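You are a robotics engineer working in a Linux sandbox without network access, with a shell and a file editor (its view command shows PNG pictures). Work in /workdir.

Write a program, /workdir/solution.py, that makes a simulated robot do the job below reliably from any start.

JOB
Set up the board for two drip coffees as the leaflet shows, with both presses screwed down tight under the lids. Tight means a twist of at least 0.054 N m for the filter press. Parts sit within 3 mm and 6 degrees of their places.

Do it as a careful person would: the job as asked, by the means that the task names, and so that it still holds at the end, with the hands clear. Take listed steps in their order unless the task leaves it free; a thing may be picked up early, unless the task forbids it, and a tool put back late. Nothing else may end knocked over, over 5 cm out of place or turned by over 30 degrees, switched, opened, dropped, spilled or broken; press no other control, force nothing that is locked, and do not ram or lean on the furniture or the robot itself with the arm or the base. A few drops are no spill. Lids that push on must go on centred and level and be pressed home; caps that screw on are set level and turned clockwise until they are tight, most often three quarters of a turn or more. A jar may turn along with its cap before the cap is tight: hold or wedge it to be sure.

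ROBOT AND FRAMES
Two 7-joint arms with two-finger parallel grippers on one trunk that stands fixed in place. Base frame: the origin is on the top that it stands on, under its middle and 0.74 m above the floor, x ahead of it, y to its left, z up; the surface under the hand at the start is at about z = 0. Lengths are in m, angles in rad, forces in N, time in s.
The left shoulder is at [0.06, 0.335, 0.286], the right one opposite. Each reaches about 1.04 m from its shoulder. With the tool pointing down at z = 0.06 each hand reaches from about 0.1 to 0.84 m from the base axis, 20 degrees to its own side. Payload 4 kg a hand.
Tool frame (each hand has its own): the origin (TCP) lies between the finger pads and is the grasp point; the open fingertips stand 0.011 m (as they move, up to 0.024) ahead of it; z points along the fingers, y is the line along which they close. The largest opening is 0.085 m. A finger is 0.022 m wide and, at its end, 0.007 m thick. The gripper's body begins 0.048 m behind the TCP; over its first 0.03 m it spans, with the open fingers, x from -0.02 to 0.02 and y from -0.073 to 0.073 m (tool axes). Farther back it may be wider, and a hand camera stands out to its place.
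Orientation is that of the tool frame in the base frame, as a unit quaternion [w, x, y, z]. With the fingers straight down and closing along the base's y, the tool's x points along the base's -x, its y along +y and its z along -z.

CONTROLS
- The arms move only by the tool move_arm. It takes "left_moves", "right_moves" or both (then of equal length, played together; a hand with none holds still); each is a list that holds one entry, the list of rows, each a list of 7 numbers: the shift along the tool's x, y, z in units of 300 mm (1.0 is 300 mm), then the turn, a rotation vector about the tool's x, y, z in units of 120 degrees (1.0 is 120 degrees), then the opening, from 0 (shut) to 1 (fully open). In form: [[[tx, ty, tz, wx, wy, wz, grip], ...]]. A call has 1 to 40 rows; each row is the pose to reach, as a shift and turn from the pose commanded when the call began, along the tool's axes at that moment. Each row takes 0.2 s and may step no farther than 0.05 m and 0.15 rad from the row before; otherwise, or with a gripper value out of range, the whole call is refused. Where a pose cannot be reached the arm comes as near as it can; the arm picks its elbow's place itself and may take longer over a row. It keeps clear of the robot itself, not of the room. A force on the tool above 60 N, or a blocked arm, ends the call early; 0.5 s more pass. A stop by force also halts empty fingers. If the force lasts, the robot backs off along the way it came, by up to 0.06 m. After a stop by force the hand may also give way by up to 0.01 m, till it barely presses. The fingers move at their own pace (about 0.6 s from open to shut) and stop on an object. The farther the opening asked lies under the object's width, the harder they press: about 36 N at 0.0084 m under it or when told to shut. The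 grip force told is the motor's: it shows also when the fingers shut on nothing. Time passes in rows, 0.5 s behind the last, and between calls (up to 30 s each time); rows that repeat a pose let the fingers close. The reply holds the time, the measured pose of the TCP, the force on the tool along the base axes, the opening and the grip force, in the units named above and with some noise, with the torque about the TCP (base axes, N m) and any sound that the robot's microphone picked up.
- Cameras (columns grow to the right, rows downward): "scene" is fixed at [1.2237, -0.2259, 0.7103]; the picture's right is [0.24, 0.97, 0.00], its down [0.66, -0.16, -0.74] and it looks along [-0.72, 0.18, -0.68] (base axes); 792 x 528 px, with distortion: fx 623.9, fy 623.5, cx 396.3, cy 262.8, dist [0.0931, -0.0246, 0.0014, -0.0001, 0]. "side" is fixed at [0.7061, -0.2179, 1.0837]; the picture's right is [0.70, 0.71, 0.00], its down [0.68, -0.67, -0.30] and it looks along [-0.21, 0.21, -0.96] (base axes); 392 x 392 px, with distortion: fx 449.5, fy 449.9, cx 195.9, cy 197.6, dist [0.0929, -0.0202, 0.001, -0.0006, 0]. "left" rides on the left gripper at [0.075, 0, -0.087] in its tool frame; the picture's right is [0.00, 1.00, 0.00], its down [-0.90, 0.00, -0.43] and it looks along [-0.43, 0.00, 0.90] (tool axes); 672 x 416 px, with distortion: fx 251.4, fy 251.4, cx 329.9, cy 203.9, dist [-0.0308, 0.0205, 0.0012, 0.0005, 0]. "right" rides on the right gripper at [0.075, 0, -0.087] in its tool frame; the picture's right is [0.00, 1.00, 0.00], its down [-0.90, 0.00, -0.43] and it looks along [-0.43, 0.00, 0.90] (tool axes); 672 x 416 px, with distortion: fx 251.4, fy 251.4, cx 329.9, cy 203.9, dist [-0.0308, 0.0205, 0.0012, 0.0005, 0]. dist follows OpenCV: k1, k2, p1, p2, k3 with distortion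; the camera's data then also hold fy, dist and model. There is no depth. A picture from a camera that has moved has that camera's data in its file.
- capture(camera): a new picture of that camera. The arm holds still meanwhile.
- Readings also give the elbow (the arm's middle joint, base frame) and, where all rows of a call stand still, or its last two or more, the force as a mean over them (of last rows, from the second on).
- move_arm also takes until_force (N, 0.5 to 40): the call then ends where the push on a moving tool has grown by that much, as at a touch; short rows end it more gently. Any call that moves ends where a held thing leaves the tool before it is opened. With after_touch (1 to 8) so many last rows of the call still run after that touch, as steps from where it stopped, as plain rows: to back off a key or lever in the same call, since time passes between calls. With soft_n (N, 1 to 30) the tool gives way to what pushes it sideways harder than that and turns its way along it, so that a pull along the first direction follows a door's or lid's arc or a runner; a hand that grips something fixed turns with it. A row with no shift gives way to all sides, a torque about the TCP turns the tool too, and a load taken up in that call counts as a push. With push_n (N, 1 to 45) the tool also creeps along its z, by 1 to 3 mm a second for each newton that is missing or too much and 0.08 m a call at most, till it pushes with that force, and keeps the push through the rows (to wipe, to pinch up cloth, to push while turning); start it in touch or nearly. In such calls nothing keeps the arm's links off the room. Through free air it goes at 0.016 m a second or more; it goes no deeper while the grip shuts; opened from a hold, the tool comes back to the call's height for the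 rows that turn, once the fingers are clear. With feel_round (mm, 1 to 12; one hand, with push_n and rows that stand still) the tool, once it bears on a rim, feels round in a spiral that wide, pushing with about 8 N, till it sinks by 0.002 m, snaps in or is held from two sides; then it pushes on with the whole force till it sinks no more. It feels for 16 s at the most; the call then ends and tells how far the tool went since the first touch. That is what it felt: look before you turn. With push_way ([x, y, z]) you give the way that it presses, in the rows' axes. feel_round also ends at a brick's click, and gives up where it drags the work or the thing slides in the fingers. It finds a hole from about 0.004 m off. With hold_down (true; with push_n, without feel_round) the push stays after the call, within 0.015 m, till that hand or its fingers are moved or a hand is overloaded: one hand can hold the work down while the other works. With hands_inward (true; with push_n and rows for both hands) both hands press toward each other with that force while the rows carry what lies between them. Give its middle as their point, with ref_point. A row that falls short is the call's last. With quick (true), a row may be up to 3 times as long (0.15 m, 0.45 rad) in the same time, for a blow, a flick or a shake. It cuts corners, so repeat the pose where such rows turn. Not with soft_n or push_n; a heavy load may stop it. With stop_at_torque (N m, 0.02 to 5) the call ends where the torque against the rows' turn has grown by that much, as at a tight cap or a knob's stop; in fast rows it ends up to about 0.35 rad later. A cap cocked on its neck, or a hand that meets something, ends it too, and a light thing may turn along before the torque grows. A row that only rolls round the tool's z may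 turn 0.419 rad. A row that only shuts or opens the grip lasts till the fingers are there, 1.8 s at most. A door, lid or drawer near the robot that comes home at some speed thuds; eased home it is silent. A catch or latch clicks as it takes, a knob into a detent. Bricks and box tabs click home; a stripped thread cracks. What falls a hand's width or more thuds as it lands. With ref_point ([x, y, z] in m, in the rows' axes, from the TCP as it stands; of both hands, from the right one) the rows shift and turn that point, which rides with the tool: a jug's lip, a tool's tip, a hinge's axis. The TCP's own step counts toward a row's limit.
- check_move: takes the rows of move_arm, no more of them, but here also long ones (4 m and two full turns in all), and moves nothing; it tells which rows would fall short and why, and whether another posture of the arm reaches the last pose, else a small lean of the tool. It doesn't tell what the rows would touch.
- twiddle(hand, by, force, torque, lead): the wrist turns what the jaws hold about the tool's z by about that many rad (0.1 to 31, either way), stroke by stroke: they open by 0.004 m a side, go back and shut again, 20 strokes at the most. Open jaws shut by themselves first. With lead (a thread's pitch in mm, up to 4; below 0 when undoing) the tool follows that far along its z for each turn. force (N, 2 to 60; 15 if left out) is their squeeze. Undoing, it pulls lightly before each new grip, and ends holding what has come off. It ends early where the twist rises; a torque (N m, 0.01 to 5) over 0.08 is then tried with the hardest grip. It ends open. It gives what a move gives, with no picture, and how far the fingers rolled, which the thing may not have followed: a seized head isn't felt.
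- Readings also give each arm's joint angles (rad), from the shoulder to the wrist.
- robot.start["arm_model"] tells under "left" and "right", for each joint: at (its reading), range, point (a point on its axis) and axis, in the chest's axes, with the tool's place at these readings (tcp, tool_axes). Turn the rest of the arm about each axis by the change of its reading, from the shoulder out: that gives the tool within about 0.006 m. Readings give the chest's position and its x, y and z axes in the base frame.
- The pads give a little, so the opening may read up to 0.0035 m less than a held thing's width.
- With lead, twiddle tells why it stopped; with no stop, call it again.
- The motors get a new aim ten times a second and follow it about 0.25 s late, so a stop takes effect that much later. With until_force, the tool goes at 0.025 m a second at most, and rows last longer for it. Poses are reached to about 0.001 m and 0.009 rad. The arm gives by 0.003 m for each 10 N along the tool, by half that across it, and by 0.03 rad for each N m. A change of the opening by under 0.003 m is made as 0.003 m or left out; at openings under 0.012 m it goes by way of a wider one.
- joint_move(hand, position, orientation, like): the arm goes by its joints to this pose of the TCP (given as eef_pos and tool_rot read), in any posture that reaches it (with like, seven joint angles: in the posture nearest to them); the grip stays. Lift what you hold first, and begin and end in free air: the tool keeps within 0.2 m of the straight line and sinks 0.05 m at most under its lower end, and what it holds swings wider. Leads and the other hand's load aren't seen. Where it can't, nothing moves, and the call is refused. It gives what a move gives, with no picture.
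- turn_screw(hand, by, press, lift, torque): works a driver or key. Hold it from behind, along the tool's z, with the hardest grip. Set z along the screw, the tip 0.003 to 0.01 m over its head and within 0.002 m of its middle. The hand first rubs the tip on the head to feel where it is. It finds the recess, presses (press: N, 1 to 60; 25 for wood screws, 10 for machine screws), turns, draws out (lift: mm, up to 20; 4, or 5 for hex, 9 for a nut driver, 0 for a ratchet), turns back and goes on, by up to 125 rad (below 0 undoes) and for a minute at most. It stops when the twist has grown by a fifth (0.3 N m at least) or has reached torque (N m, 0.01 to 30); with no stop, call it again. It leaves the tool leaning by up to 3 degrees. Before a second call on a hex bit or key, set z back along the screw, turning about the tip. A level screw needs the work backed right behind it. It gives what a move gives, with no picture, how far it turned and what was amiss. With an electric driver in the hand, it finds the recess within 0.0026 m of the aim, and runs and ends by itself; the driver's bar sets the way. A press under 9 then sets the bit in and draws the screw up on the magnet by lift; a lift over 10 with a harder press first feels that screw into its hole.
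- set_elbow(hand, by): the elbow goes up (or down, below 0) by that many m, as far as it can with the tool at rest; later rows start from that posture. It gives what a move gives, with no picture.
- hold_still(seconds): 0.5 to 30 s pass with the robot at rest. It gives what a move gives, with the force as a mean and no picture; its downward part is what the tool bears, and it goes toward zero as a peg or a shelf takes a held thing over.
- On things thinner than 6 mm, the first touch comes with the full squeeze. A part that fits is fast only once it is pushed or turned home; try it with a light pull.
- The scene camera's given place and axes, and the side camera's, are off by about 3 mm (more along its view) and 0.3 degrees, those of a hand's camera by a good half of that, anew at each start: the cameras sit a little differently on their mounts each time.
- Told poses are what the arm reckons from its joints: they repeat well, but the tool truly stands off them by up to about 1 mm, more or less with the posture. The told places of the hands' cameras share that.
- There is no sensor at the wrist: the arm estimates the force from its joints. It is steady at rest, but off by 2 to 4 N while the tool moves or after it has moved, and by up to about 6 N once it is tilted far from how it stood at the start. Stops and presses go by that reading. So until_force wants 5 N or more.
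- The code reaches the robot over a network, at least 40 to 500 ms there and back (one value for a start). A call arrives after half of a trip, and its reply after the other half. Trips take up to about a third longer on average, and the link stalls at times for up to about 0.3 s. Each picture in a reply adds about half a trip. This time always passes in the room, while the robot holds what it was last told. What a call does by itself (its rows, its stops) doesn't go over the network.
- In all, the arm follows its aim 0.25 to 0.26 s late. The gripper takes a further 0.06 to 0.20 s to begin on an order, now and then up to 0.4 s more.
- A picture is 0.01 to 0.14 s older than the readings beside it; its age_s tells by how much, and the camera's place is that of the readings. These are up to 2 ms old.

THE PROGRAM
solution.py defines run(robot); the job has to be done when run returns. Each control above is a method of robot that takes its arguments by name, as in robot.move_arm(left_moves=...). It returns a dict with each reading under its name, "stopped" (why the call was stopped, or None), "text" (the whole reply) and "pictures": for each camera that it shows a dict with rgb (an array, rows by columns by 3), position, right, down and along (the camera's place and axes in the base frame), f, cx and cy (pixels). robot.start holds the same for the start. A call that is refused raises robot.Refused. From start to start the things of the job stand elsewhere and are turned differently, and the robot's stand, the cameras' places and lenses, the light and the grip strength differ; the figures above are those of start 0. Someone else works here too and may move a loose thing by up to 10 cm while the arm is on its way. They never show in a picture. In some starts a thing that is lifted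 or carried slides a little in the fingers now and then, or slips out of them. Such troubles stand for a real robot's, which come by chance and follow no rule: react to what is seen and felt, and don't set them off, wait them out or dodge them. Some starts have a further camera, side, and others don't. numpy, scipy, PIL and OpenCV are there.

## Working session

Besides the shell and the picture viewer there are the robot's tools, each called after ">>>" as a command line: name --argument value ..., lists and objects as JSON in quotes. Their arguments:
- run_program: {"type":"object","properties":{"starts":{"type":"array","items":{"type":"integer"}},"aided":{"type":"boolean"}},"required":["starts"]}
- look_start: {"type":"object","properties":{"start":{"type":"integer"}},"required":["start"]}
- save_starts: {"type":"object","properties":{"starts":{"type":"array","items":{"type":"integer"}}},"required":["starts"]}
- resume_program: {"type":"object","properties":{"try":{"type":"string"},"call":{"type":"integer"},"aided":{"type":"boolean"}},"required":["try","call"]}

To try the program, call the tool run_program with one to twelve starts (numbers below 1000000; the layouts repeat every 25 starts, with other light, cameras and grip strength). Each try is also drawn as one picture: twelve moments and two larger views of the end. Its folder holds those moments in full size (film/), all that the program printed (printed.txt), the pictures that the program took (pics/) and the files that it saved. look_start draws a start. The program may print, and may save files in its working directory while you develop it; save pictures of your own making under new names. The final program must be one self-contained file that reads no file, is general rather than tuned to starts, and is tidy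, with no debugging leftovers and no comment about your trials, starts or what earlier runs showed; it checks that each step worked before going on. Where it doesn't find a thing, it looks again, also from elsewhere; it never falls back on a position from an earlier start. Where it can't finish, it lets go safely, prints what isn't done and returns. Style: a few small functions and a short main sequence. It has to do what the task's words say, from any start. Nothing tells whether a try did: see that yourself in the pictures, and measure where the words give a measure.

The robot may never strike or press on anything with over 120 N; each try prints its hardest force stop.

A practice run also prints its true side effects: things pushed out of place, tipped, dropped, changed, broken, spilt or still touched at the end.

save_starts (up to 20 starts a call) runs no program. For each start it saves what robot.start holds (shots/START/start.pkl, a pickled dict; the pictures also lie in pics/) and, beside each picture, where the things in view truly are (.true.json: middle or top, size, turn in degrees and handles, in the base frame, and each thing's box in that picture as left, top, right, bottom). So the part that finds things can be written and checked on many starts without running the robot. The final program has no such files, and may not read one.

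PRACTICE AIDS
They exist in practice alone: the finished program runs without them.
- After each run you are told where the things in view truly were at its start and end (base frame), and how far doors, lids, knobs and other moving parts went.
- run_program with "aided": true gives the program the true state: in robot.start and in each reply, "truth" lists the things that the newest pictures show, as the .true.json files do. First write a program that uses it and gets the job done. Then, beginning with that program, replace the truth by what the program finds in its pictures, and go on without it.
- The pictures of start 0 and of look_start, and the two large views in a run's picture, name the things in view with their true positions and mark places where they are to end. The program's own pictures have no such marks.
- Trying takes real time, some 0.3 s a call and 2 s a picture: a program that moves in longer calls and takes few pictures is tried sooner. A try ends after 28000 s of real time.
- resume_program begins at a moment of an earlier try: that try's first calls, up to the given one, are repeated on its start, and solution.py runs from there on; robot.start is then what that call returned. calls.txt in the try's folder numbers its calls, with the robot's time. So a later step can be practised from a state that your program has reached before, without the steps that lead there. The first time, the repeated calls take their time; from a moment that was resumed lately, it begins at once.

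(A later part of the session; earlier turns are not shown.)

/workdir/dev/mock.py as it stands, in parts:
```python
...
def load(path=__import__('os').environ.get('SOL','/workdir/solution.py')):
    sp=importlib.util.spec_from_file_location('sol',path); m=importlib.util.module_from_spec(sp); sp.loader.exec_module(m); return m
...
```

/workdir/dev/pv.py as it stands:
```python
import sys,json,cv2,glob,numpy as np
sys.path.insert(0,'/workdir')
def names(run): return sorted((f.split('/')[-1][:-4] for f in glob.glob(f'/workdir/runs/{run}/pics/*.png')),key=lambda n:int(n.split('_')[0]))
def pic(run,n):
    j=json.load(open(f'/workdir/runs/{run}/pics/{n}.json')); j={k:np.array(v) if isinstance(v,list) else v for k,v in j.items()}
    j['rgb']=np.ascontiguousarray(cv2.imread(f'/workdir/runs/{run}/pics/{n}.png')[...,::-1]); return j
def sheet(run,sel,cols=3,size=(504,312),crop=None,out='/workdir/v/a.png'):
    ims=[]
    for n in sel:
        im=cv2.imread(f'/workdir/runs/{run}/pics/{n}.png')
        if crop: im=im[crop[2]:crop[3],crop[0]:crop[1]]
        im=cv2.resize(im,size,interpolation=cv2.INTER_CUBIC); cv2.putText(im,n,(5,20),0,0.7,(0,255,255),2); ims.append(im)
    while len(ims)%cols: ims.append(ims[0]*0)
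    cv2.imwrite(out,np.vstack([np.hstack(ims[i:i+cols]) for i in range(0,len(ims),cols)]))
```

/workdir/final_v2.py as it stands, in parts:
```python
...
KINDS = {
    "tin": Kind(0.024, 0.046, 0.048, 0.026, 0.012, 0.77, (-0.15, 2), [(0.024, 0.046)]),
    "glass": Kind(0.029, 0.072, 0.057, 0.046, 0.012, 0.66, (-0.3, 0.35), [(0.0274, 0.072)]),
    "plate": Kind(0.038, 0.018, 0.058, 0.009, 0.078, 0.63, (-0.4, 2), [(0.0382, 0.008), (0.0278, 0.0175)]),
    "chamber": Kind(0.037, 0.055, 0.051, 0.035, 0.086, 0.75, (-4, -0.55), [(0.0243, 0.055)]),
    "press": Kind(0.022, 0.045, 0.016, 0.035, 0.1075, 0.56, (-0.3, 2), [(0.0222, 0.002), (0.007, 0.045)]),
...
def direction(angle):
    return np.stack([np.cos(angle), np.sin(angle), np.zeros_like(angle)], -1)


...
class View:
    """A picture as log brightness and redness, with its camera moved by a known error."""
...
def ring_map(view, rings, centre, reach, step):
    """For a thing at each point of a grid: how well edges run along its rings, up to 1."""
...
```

```bash
cd /workdir && python3 -c "
import sys; sys.path.insert(0,'dev')
from pv import *
n=names('047_start115'); print(len(n)); print(n[:120])
"; grep -n "" runs/047_start115/calls.txt | sed -n 190,330p | awk '{printf "%s %s %s | ", $1,$2,$4} END {print ""}'
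```

```text
200
['000_scene', '000_left', '000_right', '000_side', '019_right', '020_scene', '021_side', '025_right', '029_right', '036_right', '041_right', '045_right', '049_right', '055_right', '058_right', '063_right', '067_right', '080_left', '083_left', '087_left', '090_left', '091_scene', '092_side', '099_left', '103_left', '127_right', '131_right', '138_right', '151_right', '157_right', '161_right', '168_right', '181_right', '189_left', '193_left', '218_right', '222_right', '229_right', '241_right', '246_right', '249_right', '254_right', '266_right', '270_right', '274_right', '279_right', '283_right', '286_right', '294_right', '297_right', '300_right', '307_left', '310_left', '314_left', '317_left', '318_scene', '319_side', '330_right', '334_right', '337_right', '342_right', '346_right', '350_right', '355_right', '359_right', '362_right', '367_right', '371_right', '375_right', '382_right', '385_right', '388_right', '393_left', '396_left', '400_left', '403_left', '404_scene', '405_side', '415_right', '420_right', '423_right', '428_right', '432_right', '435_right', '440_right', '444_right', '448_right', '453_right', '457_right', '460_right', '467_right', '470_right', '475_right', '478_right', '484_left', '487_left', '490_left', '493_left', '494_scene', '495_side', '503_right', '507_right', '510_right', '515_right', '520_right', '523_right', '528_right', '532_right', '535_right', '540_right', '544_right', '547_right', '555_right', '558_right', '561_right', '564_right', '573_left', '576_left', '580_left', '583_left']
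190:190 336.4 move_arm | 191:191 339.1 move_arm | 192:192 340.4 move_arm | 193:193 343.8 joint_move | 194:194 344.9 move_arm | 195:195 345.3 check_move | 196:196 345.8 capture | 197:197 347.3 move_arm | 198:198 347.7 check_move | 199:199 349.1 move_arm | 200:200 350.8 move_arm | 201:201 354.7 move_arm | 202:202 355.8 move_arm | 203:203 357.2 move_arm | 204:204 359.2 move_arm | 205:205 361.3 move_arm | 206:206 361.8 check_move | 207:207 362.2 capture | 208:208 365.6 move_arm | 209:209 366.1 check_move | 210:210 367.2 move_arm | 211:211 367.7 capture | 212:212 369.0 move_arm | 213:213 373.0 move_arm | 214:214 373.4 capture | 215:215 375.7 move_arm | 216:216 377.7 move_arm | 217:217 380.8 move_arm | 218:218 381.2 check_move | 219:219 381.6 capture | 220:220 384.0 move_arm | 221:221 384.4 check_move | 222:222 386.6 move_arm | 223:223 388.1 move_arm | 224:224 391.6 move_arm | 225:225 392.8 move_arm | 226:226 394.3 move_arm | 227:227 396.3 move_arm | 228:228 397.9 move_arm | 229:229 398.4 check_move | 230:230 398.8 capture | 231:231 400.4 move_arm | 232:232 400.8 check_move | 233:233 402.1 move_arm | 234:234 402.5 capture | 235:235 403.8 move_arm | 236:236 407.8 move_arm | 237:237 408.2 capture | 238:238 409.5 move_arm | 239:239 411.6 move_arm | 240:240 413.7 move_arm | 241:241 414.1 check_move | 242:242 414.5 capture | 243:243 416.1 move_arm | 244:244 416.5 check_move | 245:245 417.7 move_arm | 246:246 418.1 capture | 247:247 419.4 move_arm | 248:248 423.3 move_arm | 249:249 423.7 capture | 250:250 425.1 move_arm | 251:251 426.4 move_arm | 252:252 427.7 move_arm | 253:253 428.9 move_arm | 254:254 432.1 joint_move | 255:255 432.6 check_move | 256:256 433.0 capture | 257:257 435.6 joint_move | 258:258 436.0 check_move | 259:259 436.5 capture | 260:260 439.3 joint_move | 261:261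 439.9 check_move | 262:262 440.4 capture | 263:263 442.8 joint_move | 264:264 444.9 joint_move | 265:265 445.4 check_move | 266:266 448.5 joint_move | 267:267 449.0 check_move | 268:268 450.5 move_arm | 269:269 450.9 capture | 270:270 453.6 joint_move | 271:271 454.0 check_move | 272:272 454.4 capture | 273:273 457.9 joint_move | 274:274 458.4 check_move | 275:275 458.8 capture | 276:276 462.9 joint_move | 277:277 463.3 check_move | 278:278 463.7 capture | 279:279 467.2 capture | 280:280 467.9 capture | 281:281 477.1 joint_move | 282:282 480.1 joint_move | 283:283 483.3 joint_move | 284:284 486.2 joint_move | 285:285 486.6 check_move | 286:286 489.5 joint_move | 287:287 491.7 joint_move | 288:288 493.7 move_arm | 289:289 494.1 check_move | 290:290 494.6 capture | 291:291 497.1 move_arm | 292:292 497.6 check_move | 293:293 498.7 move_arm | 294:294 499.2 capture | 295:295 500.5 move_arm | 296:296 504.5 move_arm | 297:297 504.9 capture | 298:298 506.3 move_arm | 299:299 508.6 move_arm | 300:300 510.0 move_arm | 301:301 510.6 check_move | 302:302 511.0 capture | 303:303 513.4 move_arm | 304:304 513.8 check_move | 305:305 515.7 move_arm | 306:306 516.1 capture | 307:307 517.4 move_arm | 308:308 521.3 move_arm | 309:309 521.8 capture | 310:310 523.1 move_arm | 311:311 524.4 move_arm | 312:312 525.7 move_arm | 313:313 526.1 check_move | 314:314 526.6 capture | 315:315 528.2 move_arm | 316:316 528.7 check_move | 317:317 529.9 move_arm | 318:318 530.4 capture | 319:319 531.9 move_arm | 320:320 535.8 move_arm | 321:321 536.2 capture | 322:322 537.5 move_arm | 323:323 539.7 move_arm | 324:324 541.8 move_arm | 325:325 542.3 check_move | 326:326 542.7 capture | 327:327 544.3 move_arm | 328:328 544.8 check_move | 329:329 546.0 move_arm | 330:330 546.5 capture | 
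```

View /workdir/runs/047_start115/film.png

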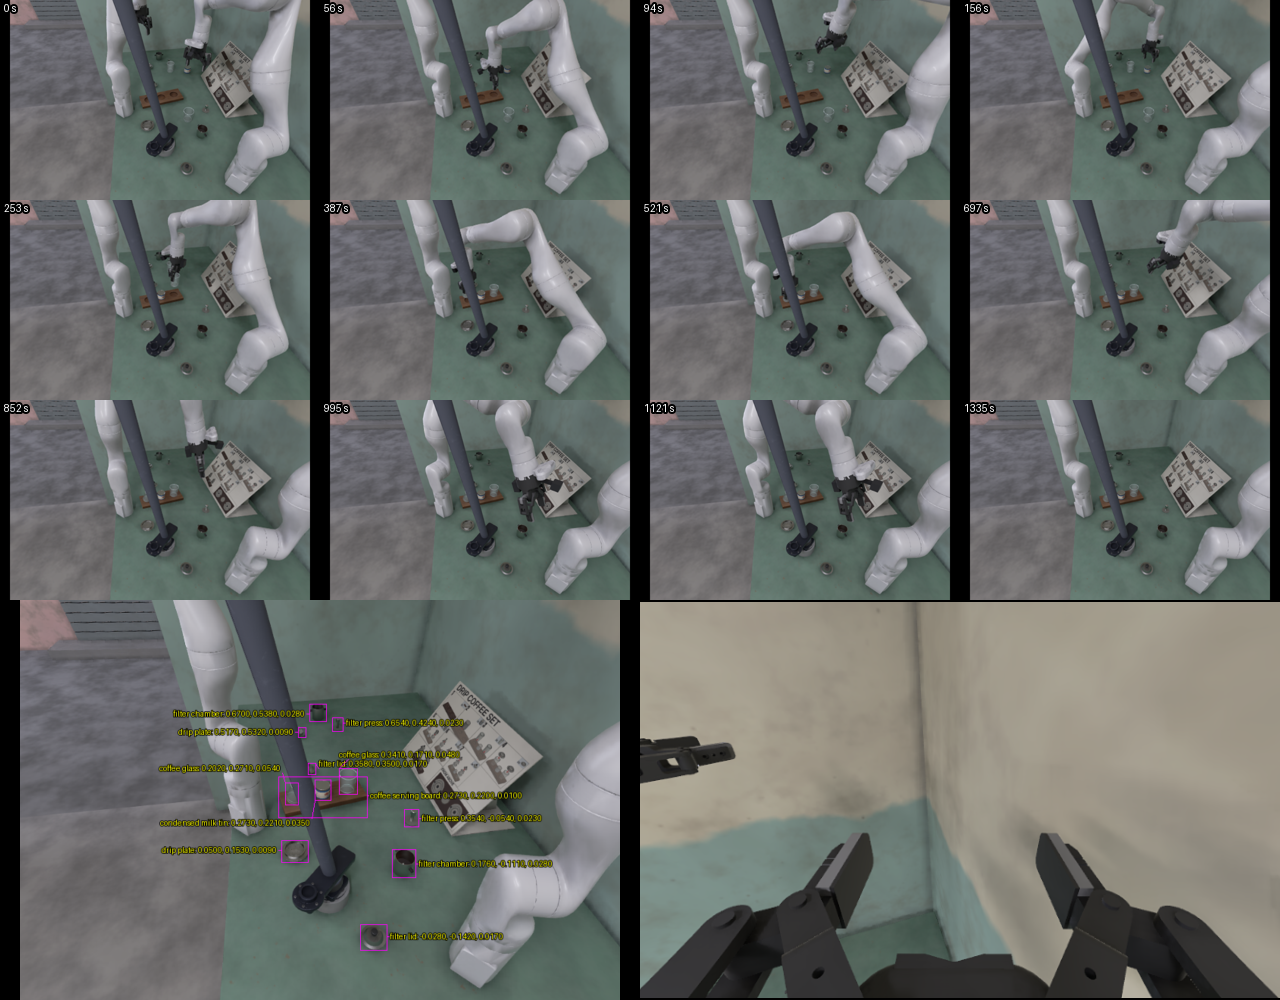

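```bash
cd /workdir && python3 -c "
import sys; sys.path.insert(0,'dev')
from pv import *
sheet('047_start115',['189_left','193_left','218_right','222_right','229_right','241_right','246_right','249_right','254_right','266_right','270_right','274_right'],3,(560,347))
"
```

```text
(no output)
```

View /workdir/v/a.png

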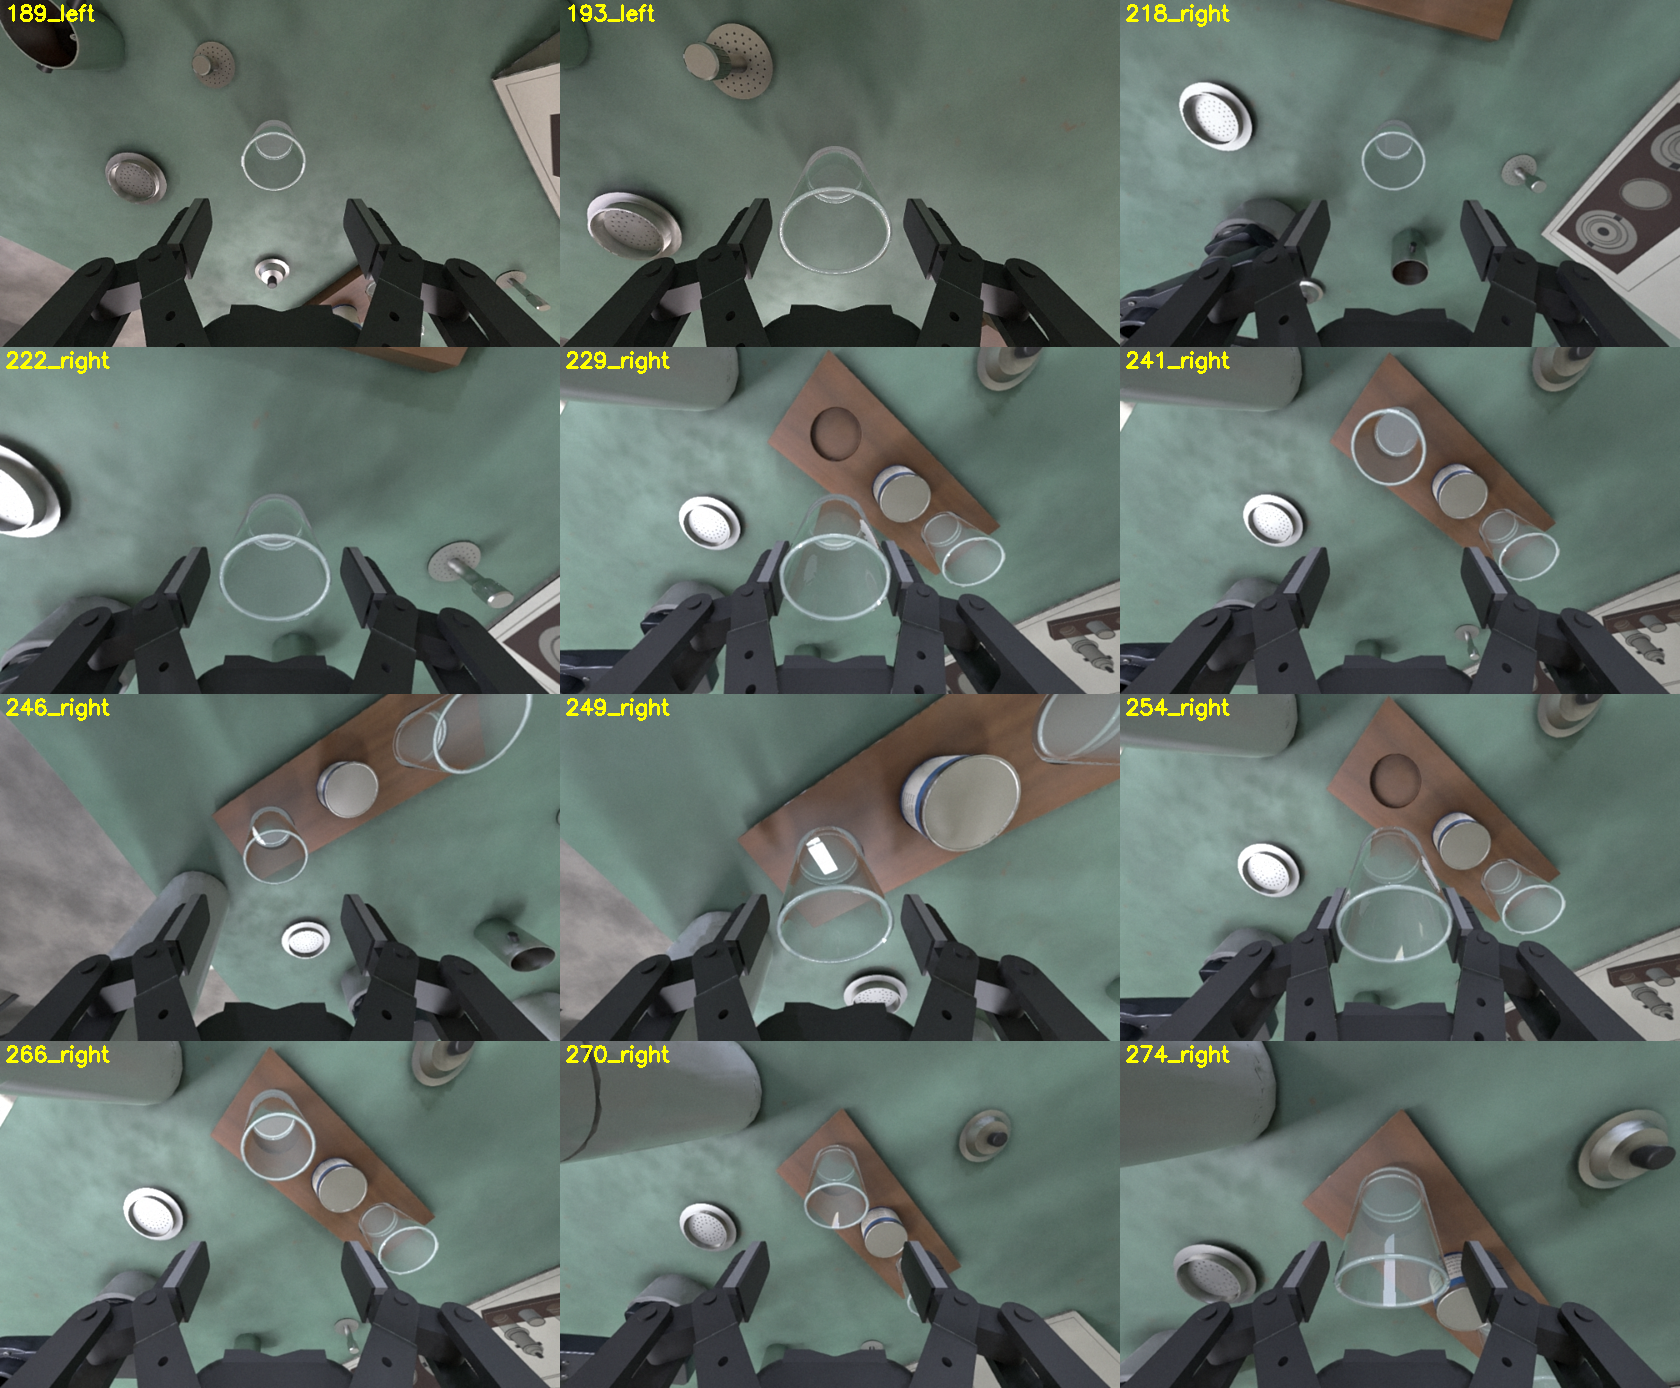

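```bash
cd /workdir && cat dev/slips.py; timeout 100 python3 dev/slips.py 2>&1 | tail -70
```

```text
import pickle,glob,sys,numpy as np
for f in sorted(glob.glob('/workdir/runs/%s/log.pkl'%(sys.argv[1] if len(sys.argv)>1 else '0[23]*'))):
    L=pickle.load(open(f,'rb')); tg=None
    for i,e in enumerate(L):
        r=e['reply']; tags=[t.split(':')[0] for t in e['tags']]
        if tags[:2]==['grip','pick']: tg=r.get('time_s'); pg=i
        if 'held thing left' in r.get('text',''):
            h=e['side'][0] if e['side'] else e['kw']['hand']; p=np.array(r[h+'_eef_pos'])
            T0=[t for t in L[pg]['reply'].get('truth',[])]; g=np.array(L[pg]['reply'][h+'_eef_pos'])
            if not T0: continue
            held=min((t for t in T0 if 'board' not in t['name']),key=lambda t:np.hypot(*(np.array(t['centre'][:2])-g[:2])))
            others=[np.array(t['centre']) for t in T0 if t['name']==held['name'] and t is not held]
            allo=[np.array(t['centre']) for x in L[max(0,pg-200):pg] for t in x['reply'].get('truth',[]) if t['name']==held['name'] and np.linalg.norm(np.array(t['centre'])-held['centre'])>0.02]
            end=None
            for x in L[i+3:i+50]:
                for t in x['reply'].get('truth',[]):
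                    if t['name']==held['name'] and all(np.linalg.norm(np.array(t['centre'])-o)>0.004 for o in allo[-30:]) and end is None: end=t
            print(f.split('/')[-2],e['n'],held['name'].split()[-1],[t for t in tags if t not in('move','go')][:3],'dt %.1f'%(r['time_s']-tg),'from',g.round(2),'at',p.round(2),'->',end and (end['centre'],end['tilt'],round(float(np.hypot(*(np.array(end['centre'][:2])-p[:2]))),2)))
022_start12 78 tin ['swing', 'follow', 'travel'] dt 4.2 from [0.61 0.23 0.05] at [0.56 0.17 0.18] -> ([0.582, 0.211, 0.023], 0, 0.04)
022_start12 221 plate ['lower', 'set_aside', 'fetch'] dt 8.6 from [0.23 0.16 0.03] at [ 0.18 -0.09  0.06] -> ([0.179, -0.089, 0.009], 0, 0.0)
022_start15 84 tin ['swing', 'follow', 'travel'] dt 6.5 from [0.64 0.24 0.05] at [0.44 0.05 0.18] -> ([0.449, 0.01, 0.023], 0, 0.05)
022_start15 318 chamber ['pick', 'fetch', 'install'] dt 2.2 from [ 0.18 -0.11  0.06] at [ 0.18 -0.11  0.14] -> ([0.175, -0.111, 0.028], 0, 0.0)
022_start15 370 chamber ['swing', 'follow', 'travel'] dt 7.2 from [ 0.17 -0.11  0.06] at [0.22 0.02 0.21] -> ([0.262, -0.03, 0.028], 0, 0.07)
022_start15 451 chamber ['follow', 'travel', 'set_aside'] dt 10.0 from [0.67 0.54 0.06] at [0.44 0.05 0.15] -> ([0.404, 0.092, 0.028], 0, 0.05)
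022_start2 222 plate ['swing', 'follow', 'travel'] dt 4.0 from [0.83 0.22 0.03] at [0.82 0.2  0.18] -> ([0.806, 0.218, 0.009], 0, 0.03)
022_start21 529 press ['follow', 'travel', 'rest'] dt 272.6 from [0.36 0.2  0.06] at [0.19 0.24 0.18] -> ([0.18, 0.256, 0.128], 0, 0.01)
022_start7 212 plate ['pick', 'fetch', 'install'] dt 2.3 from [ 0.19 -0.1   0.03] at [ 0.19 -0.1   0.1 ] -> ([0.19, -0.101, 0.009], 0, 0.0)
022_start8 293 chamber ['pick', 'fetch', 'install'] dt 1.9 from [ 0.18 -0.    0.06] at [ 0.18 -0.    0.15] -> ([0.116, -0.01, 0.028], 0, 0.06)
022_start8 397 chamber ['swing', 'follow', 'travel'] dt 7.0 from [ 0.28 -0.06  0.06] at [ 0.38 -0.01  0.3 ] -> ([0.369, -0.01, 0.028], 0, 0.01)
022_start9 429 press ['follow', 'travel', 'rest'] dt 151.8 from [-0.01  0.18  0.06] at [0.21 0.1  0.18] -> ([0.196, 0.106, 0.128], 0, 0.01)
025_start1 1134 lid ['pick', 'fetch', 'install'] dt 1.6 from [0.28 0.04 0.05] at [0.28 0.04 0.12] -> ([0.251, 0.011, 0.015], 129, 0.04)
026_start12 281 plate ['pick', 'fetch', 'install'] dt 1.6 from [0.49 0.22 0.03] at [0.49 0.22 0.11] -> ([0.489, 0.222, 0.009], 0, 0.0)
026_start18 171 glass ['pick', 'fetch', 'install'] dt 1.9 from [0.23 0.48 0.07] at [0.23 0.48 0.15] -> ([0.249, 0.397, 0.026], 86, 0.08)
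026_start21 258 plate ['pick', 'fetch', 'install'] dt 2.0 from [ 0.26 -0.38  0.03] at [ 0.26 -0.38  0.12] -> ([0.258, -0.382, 0.009], 0, 0.01)
026_start21 484 chamber ['swing', 'follow', 'travel'] dt 4.5 from [0.36 0.3  0.06] at [0.33 0.28 0.25] -> ([0.579, 0.294, 0.028], 0, 0.25)
026_start7 84 tin ['pick', 'fetch', 'install'] dt 1.7 from [ 0.75 -0.06  0.05] at [ 0.75 -0.06  0.12] -> ([0.753, -0.068, 0.023], 0, 0.01)
026_start8 92 tin ['put_down', 'seat', 'install'] dt 7.3 from [ 0.46 -0.05  0.05] at [0.5  0.14 0.1 ] -> ([0.496, 0.143, 0.035], 0, 0.0)
027_start34 117 lid ['swing', 'follow', 'travel'] dt 5.3 from [ 0.65 -0.1   0.05] at [ 0.63 -0.11  0.12] -> ([0.637, -0.003, 0.015], 129, 0.11)
027_start42 133 lid ['swing', 'follow', 'travel'] dt 13.6 from [ 0.39 -0.27  0.05] at [ 0.29 -0.52  0.18] -> ([0.279, -0.205, -0.725], 129, 0.31)
028_start25 143 lid ['pick', 'topple', '_run'] dt 1.5 from [0.09 0.13 0.05] at [0.09 0.13 0.14] -> ([0.08, 0.146, 0.017], 0, 0.02)
029_start44 89 tin ['put_down', 'set_aside', 'fetch'] dt 12.9 from [0.72 0.05 0.05] at [0.27 0.04 0.07] -> ([0.285, 0.042, 0.023], 0, 0.01)
029_start44 300 chamber ['follow', 'travel', 'set_aside'] dt 2.7 from [0.98 0.1  0.07] at [0.98 0.1  0.17] -> ([0.929, 0.083, 0.028], 0, 0.06)
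029_start44 354 chamber ['swing', 'follow', 'travel'] dt 11.4 from [0.92 0.08 0.07] at [ 0.14 -0.16  0.25] -> ([0.148, -0.023, 0.025], 90, 0.14)
029_start47 384 press ['swing', 'follow', 'travel'] dt 3.9 from [0.52 0.11 0.06] at [0.54 0.01 0.22] -> ([0.649, 0.027, 0.015], 108, 0.11)
029_start47 524 press ['put_down', 'set_aside', 'fetch'] dt 14.1 from [ 0.85 -0.    0.06] at [0.18 0.09 0.08] -> ([0.184, 0.096, 0.023], 0, 0.01)
029_start47 1051 lid ['swing', 'follow', 'travel'] dt 5.7 from [ 0.3  -0.    0.05] at [ 0.5  -0.14  0.28] -> ([0.099, -0.269, 0.015], 129, 0.42)
029_start49 113 glass ['pick', 'fetch', 'install'] dt 1.8 from [0.47 0.04 0.07] at [0.47 0.04 0.16] -> ([0.446, 0.112, 0.026], 86, 0.08)
029_start49 304 glass ['pick', 'fetch', 'install'] dt 1.8 from [0.44 0.12 0.04] at [0.44 0.12 0.13] -> ([0.432, 0.147, 0.026], 86, 0.03)
029_start53 584 press ['pick', 'fetch', 'install'] dt 1.8 from [ 0.67 -0.17  0.06] at [ 0.67 -0.17  0.15] -> ([0.701, -0.125, 0.015], 108, 0.05)
029_start63 89 tin ['put_down', 'seat', 'install'] dt 11.1 from [ 0.41 -0.13  0.05] at [0.55 0.05 0.1 ] -> ([0.549, 0.052, 0.035], 0, 0.0)
029_start63 243 plate ['pick', 'fetch', 'install'] dt 2.3 from [0.82 0.14 0.03] at [0.82 0.14 0.12] -> ([0.828, 0.142, 0.009], 0, 0.01)
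029_start63 298 plate ['follow', 'travel', 'set_aside'] dt 11.8 from [0.83 0.14 0.03] at [0.41 0.22 0.12] -> ([0.405, 0.209, 0.009], 0, 0.02)
031_start70 306 chamber ['pick', 'fetch', 'install'] dt 1.5 from [0.32 0.07 0.06] at [0.32 0.07 0.14] -> ([0.323, 0.067, 0.028], 0, 0.0)
031_start73 82 tin ['pick', 'fetch', 'install'] dt 1.5 from [0.4  0.15 0.05] at [0.4  0.15 0.12] -> ([0.398, 0.167, 0.023], 0, 0.02)
031_start74 645 press ['swing', 'follow', 'travel'] dt 5.7 from [ 0.12 -0.03  0.06] at [ 0.35 -0.18  0.27] -> ([0.399, -0.232, 0.014], 107, 0.07)
031_start75 256 plate ['pick', 'fetch', 'install'] dt 2.0 from [ 0.21 -0.13  0.03] at [ 0.21 -0.13  0.12] -> ([0.201, -0.135, 0.009], 0, 0.01)
031_start89 245 chamber ['pick', 'fetch', 'install'] dt 1.9 from [0.77 0.05 0.06] at [0.77 0.05 0.15] -> ([0.775, 0.12, 0.028], 0, 0.07)
031_start89 316 chamber ['pick', 'fetch', 'install'] dt 1.6 from [0.31 0.03 0.06] at [0.31 0.03 0.14] -> ([0.336, 0.088, 0.026], 90, 0.07)
039_start47 369 lid ['swing', 'follow', 'travel'] dt 7.3 from [ 0.94 -0.2   0.05] at [0.62 0.14 0.19] -> None
```

```bash
cd /workdir && for d in runs/040_* runs/047_*; do echo "$d $(wc -l < $d/calls.txt) $(tr '\n' ';' < $d/printed.txt | cut -c1-260)"; done
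```

```text
runs/040_start100 1133 Trouble: the right arm was stopped on its way;Trouble: the right arm was stopped on its way;
runs/040_start101 930 
runs/040_start102 910 Trouble: the right arm was stopped on its way;
runs/040_start103 931 
runs/040_start104 964 
runs/040_start105 1024 Trouble: the right arm was stopped on its way;Trouble: the right arm was stopped on its way;Trouble: a glass did not go into its place;Trouble: the right arm was stopped on its way;Trouble: the right arm finds no way;Trouble: the right arm finds no way;Trouble
runs/040_start106 993 
runs/040_start107 1023 Trouble: the right arm was stopped on its way;Trouble: the right arm was stopped on its way;
runs/040_start108 964 
runs/040_start109 899 
runs/040_start110 872 
runs/040_start111 887 
runs/047_start112 1040 Trouble: the left arm was stopped on its way;
runs/047_start113 934 
runs/047_start114 284 Trouble: a chamber did not go into its place;Trouble: a chamber did not go into its place;Trouble: a chamber did not go into its place;Trouble: a chamber did not go into its place;Trouble: a chamber did not go into its place;Trouble: a chamber did not go into 
runs/047_start115 852 Trouble: a glass does not sit well;Trouble: a glass does not sit well;Trouble: a glass does not sit well;Trouble: a glass does not sit well;Trouble: a glass does not sit well;Trouble: a glass does not sit well;Trouble: a glass does not sit well;Trouble: a glas
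runs/047_start116 903 
runs/047_start117 921 
runs/047_start118 984 
runs/047_start119 959 
runs/047_start120 923 
runs/047_start121 1010 
runs/047_start122 1422 Trouble: the left arm was stopped on its way;Trouble: the left arm was stopped on its way;Trouble: the right arm was stopped on its way;Trouble: the right arm was stopped on its way;Trouble: a press is not where it was;Trouble: a press is not where it was;Trou
runs/047_start123 884 
```

```bash
cd /workdir && cat > dev/t_grip.py <<'E'
import sys; sys.path.insert(0,'/workdir/dev'); sys.path.insert(0,'/workdir')
from pv import *
import final_v2 as S
import collections
on=collections.defaultdict(list); off=collections.defaultdict(list)
rng=np.random.default_rng(0)
for r in ['047_start%d'%s for s in (112,113,115,116,117,118,119,120,121,123)]:
    for n in names(r):
        if n[-4:] in('cene','side'): continue
        j=json.load(open(f'/workdir/runs/{r}/pics/{n}.json'))
        if j['position'][2]>0.165 or abs(j['right'][2])>0.02: continue
        p=pic(r,n); v=S.View(p)
        z=-0.43*np.array(p['down'])+0.9*np.array(p['along']); x=-0.9*np.array(p['down'])-0.43*np.array(p['along'])
        if z[2]>-0.99: continue
        foot=(p['position']-0.075*x+0.087*z)*[1,1,0]
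        sc={k:S.ring_map(v,K.rings,foot,0.004,0.001).max() for k,K in S.KINDS.items()}
        k=max(sc,key=sc.get)
        if sc[k]<0.5: continue
        on[k].append(sc[k])
        for d in (0.008,0.012,0.02,0.04):
            for a in rng.uniform(0,6.28,2): off[k,d].append(S.ring_map(v,S.KINDS[k].rings,foot+d*S.direction(np.array(a)),0.004,0.001).max())
for k in on:
    print(k,len(on[k]),'on',np.percentile(on[k],[0,10,50]).round(2),[ (d,np.percentile(off[k,d],[50,90,100]).round(2).tolist()) for d in (0.008,0.012,0.02,0.04)])
E
timeout 500 python3 dev/t_grip.py
```

```text
tin 12 on [0.76 0.78 0.85] [(0.008, [0.64, 0.77, 0.81]), (0.012, [0.24, 0.36, 0.44]), (0.02, [0.11, 0.25, 0.31]), (0.04, [0.04, 0.12, 0.18])]
glass 24 on [0.73 0.75 0.8 ] [(0.008, [0.52, 0.72, 0.81]), (0.012, [0.27, 0.33, 0.45]), (0.02, [0.13, 0.19, 0.26]), (0.04, [0.01, 0.07, 0.15])]
plate 22 on [0.68 0.71 0.76] [(0.008, [0.6, 0.76, 0.83]), (0.012, [0.4, 0.57, 0.66]), (0.02, [0.21, 0.45, 0.54]), (0.04, [-0.04, 0.04, 0.08])]
chamber 18 on [0.87 0.89 0.91] [(0.008, [0.56, 0.85, 0.9]), (0.012, [0.32, 0.41, 0.53]), (0.02, [0.13, 0.21, 0.35]), (0.04, [0.03, 0.13, 0.29])]
press 22 on [0.62 0.66 0.71] [(0.008, [0.29, 0.57, 0.73]), (0.012, [0.08, 0.14, 0.23]), (0.02, [0.08, 0.11, 0.14]), (0.04, [0.09, 0.12, 0.14])]
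lid 22 on [0.59 0.6  0.63] [(0.008, [0.38, 0.48, 0.61]), (0.012, [0.21, 0.28, 0.33]), (0.02, [0.08, 0.2, 0.24]), (0.04, [0.02, 0.09, 0.14])]
```

```bash
cd /workdir && python3 -c "
import sys; sys.path.insert(0,'dev')
from pv import *
n=names('047_start122'); print([x for x in n if 600<int(x.split('_')[0])<830])
sheet('047_start122',['726_right','734_left','739_left','744_left'],2,(672,416))
"
```

```text
['605_right', '608_right', '618_right', '621_right', '624_right', '627_right', '634_left', '637_left', '641_left', '644_left', '645_scene', '646_side', '653_right', '656_right', '660_right', '663_right', '670_left', '673_left', '677_left', '680_left', '681_scene', '682_side', '689_right', '692_right', '695_right', '698_right', '705_left', '708_left', '712_left', '715_left', '716_scene', '717_side', '726_right', '734_left', '739_left', '744_left', '755_right', '758_right', '761_right', '764_right', '771_left', '774_left', '778_left', '781_left', '782_scene', '783_side', '789_right', '792_right', '796_right', '799_right', '806_left', '809_left', '812_left', '815_left', '816_scene', '817_side', '826_right']
```

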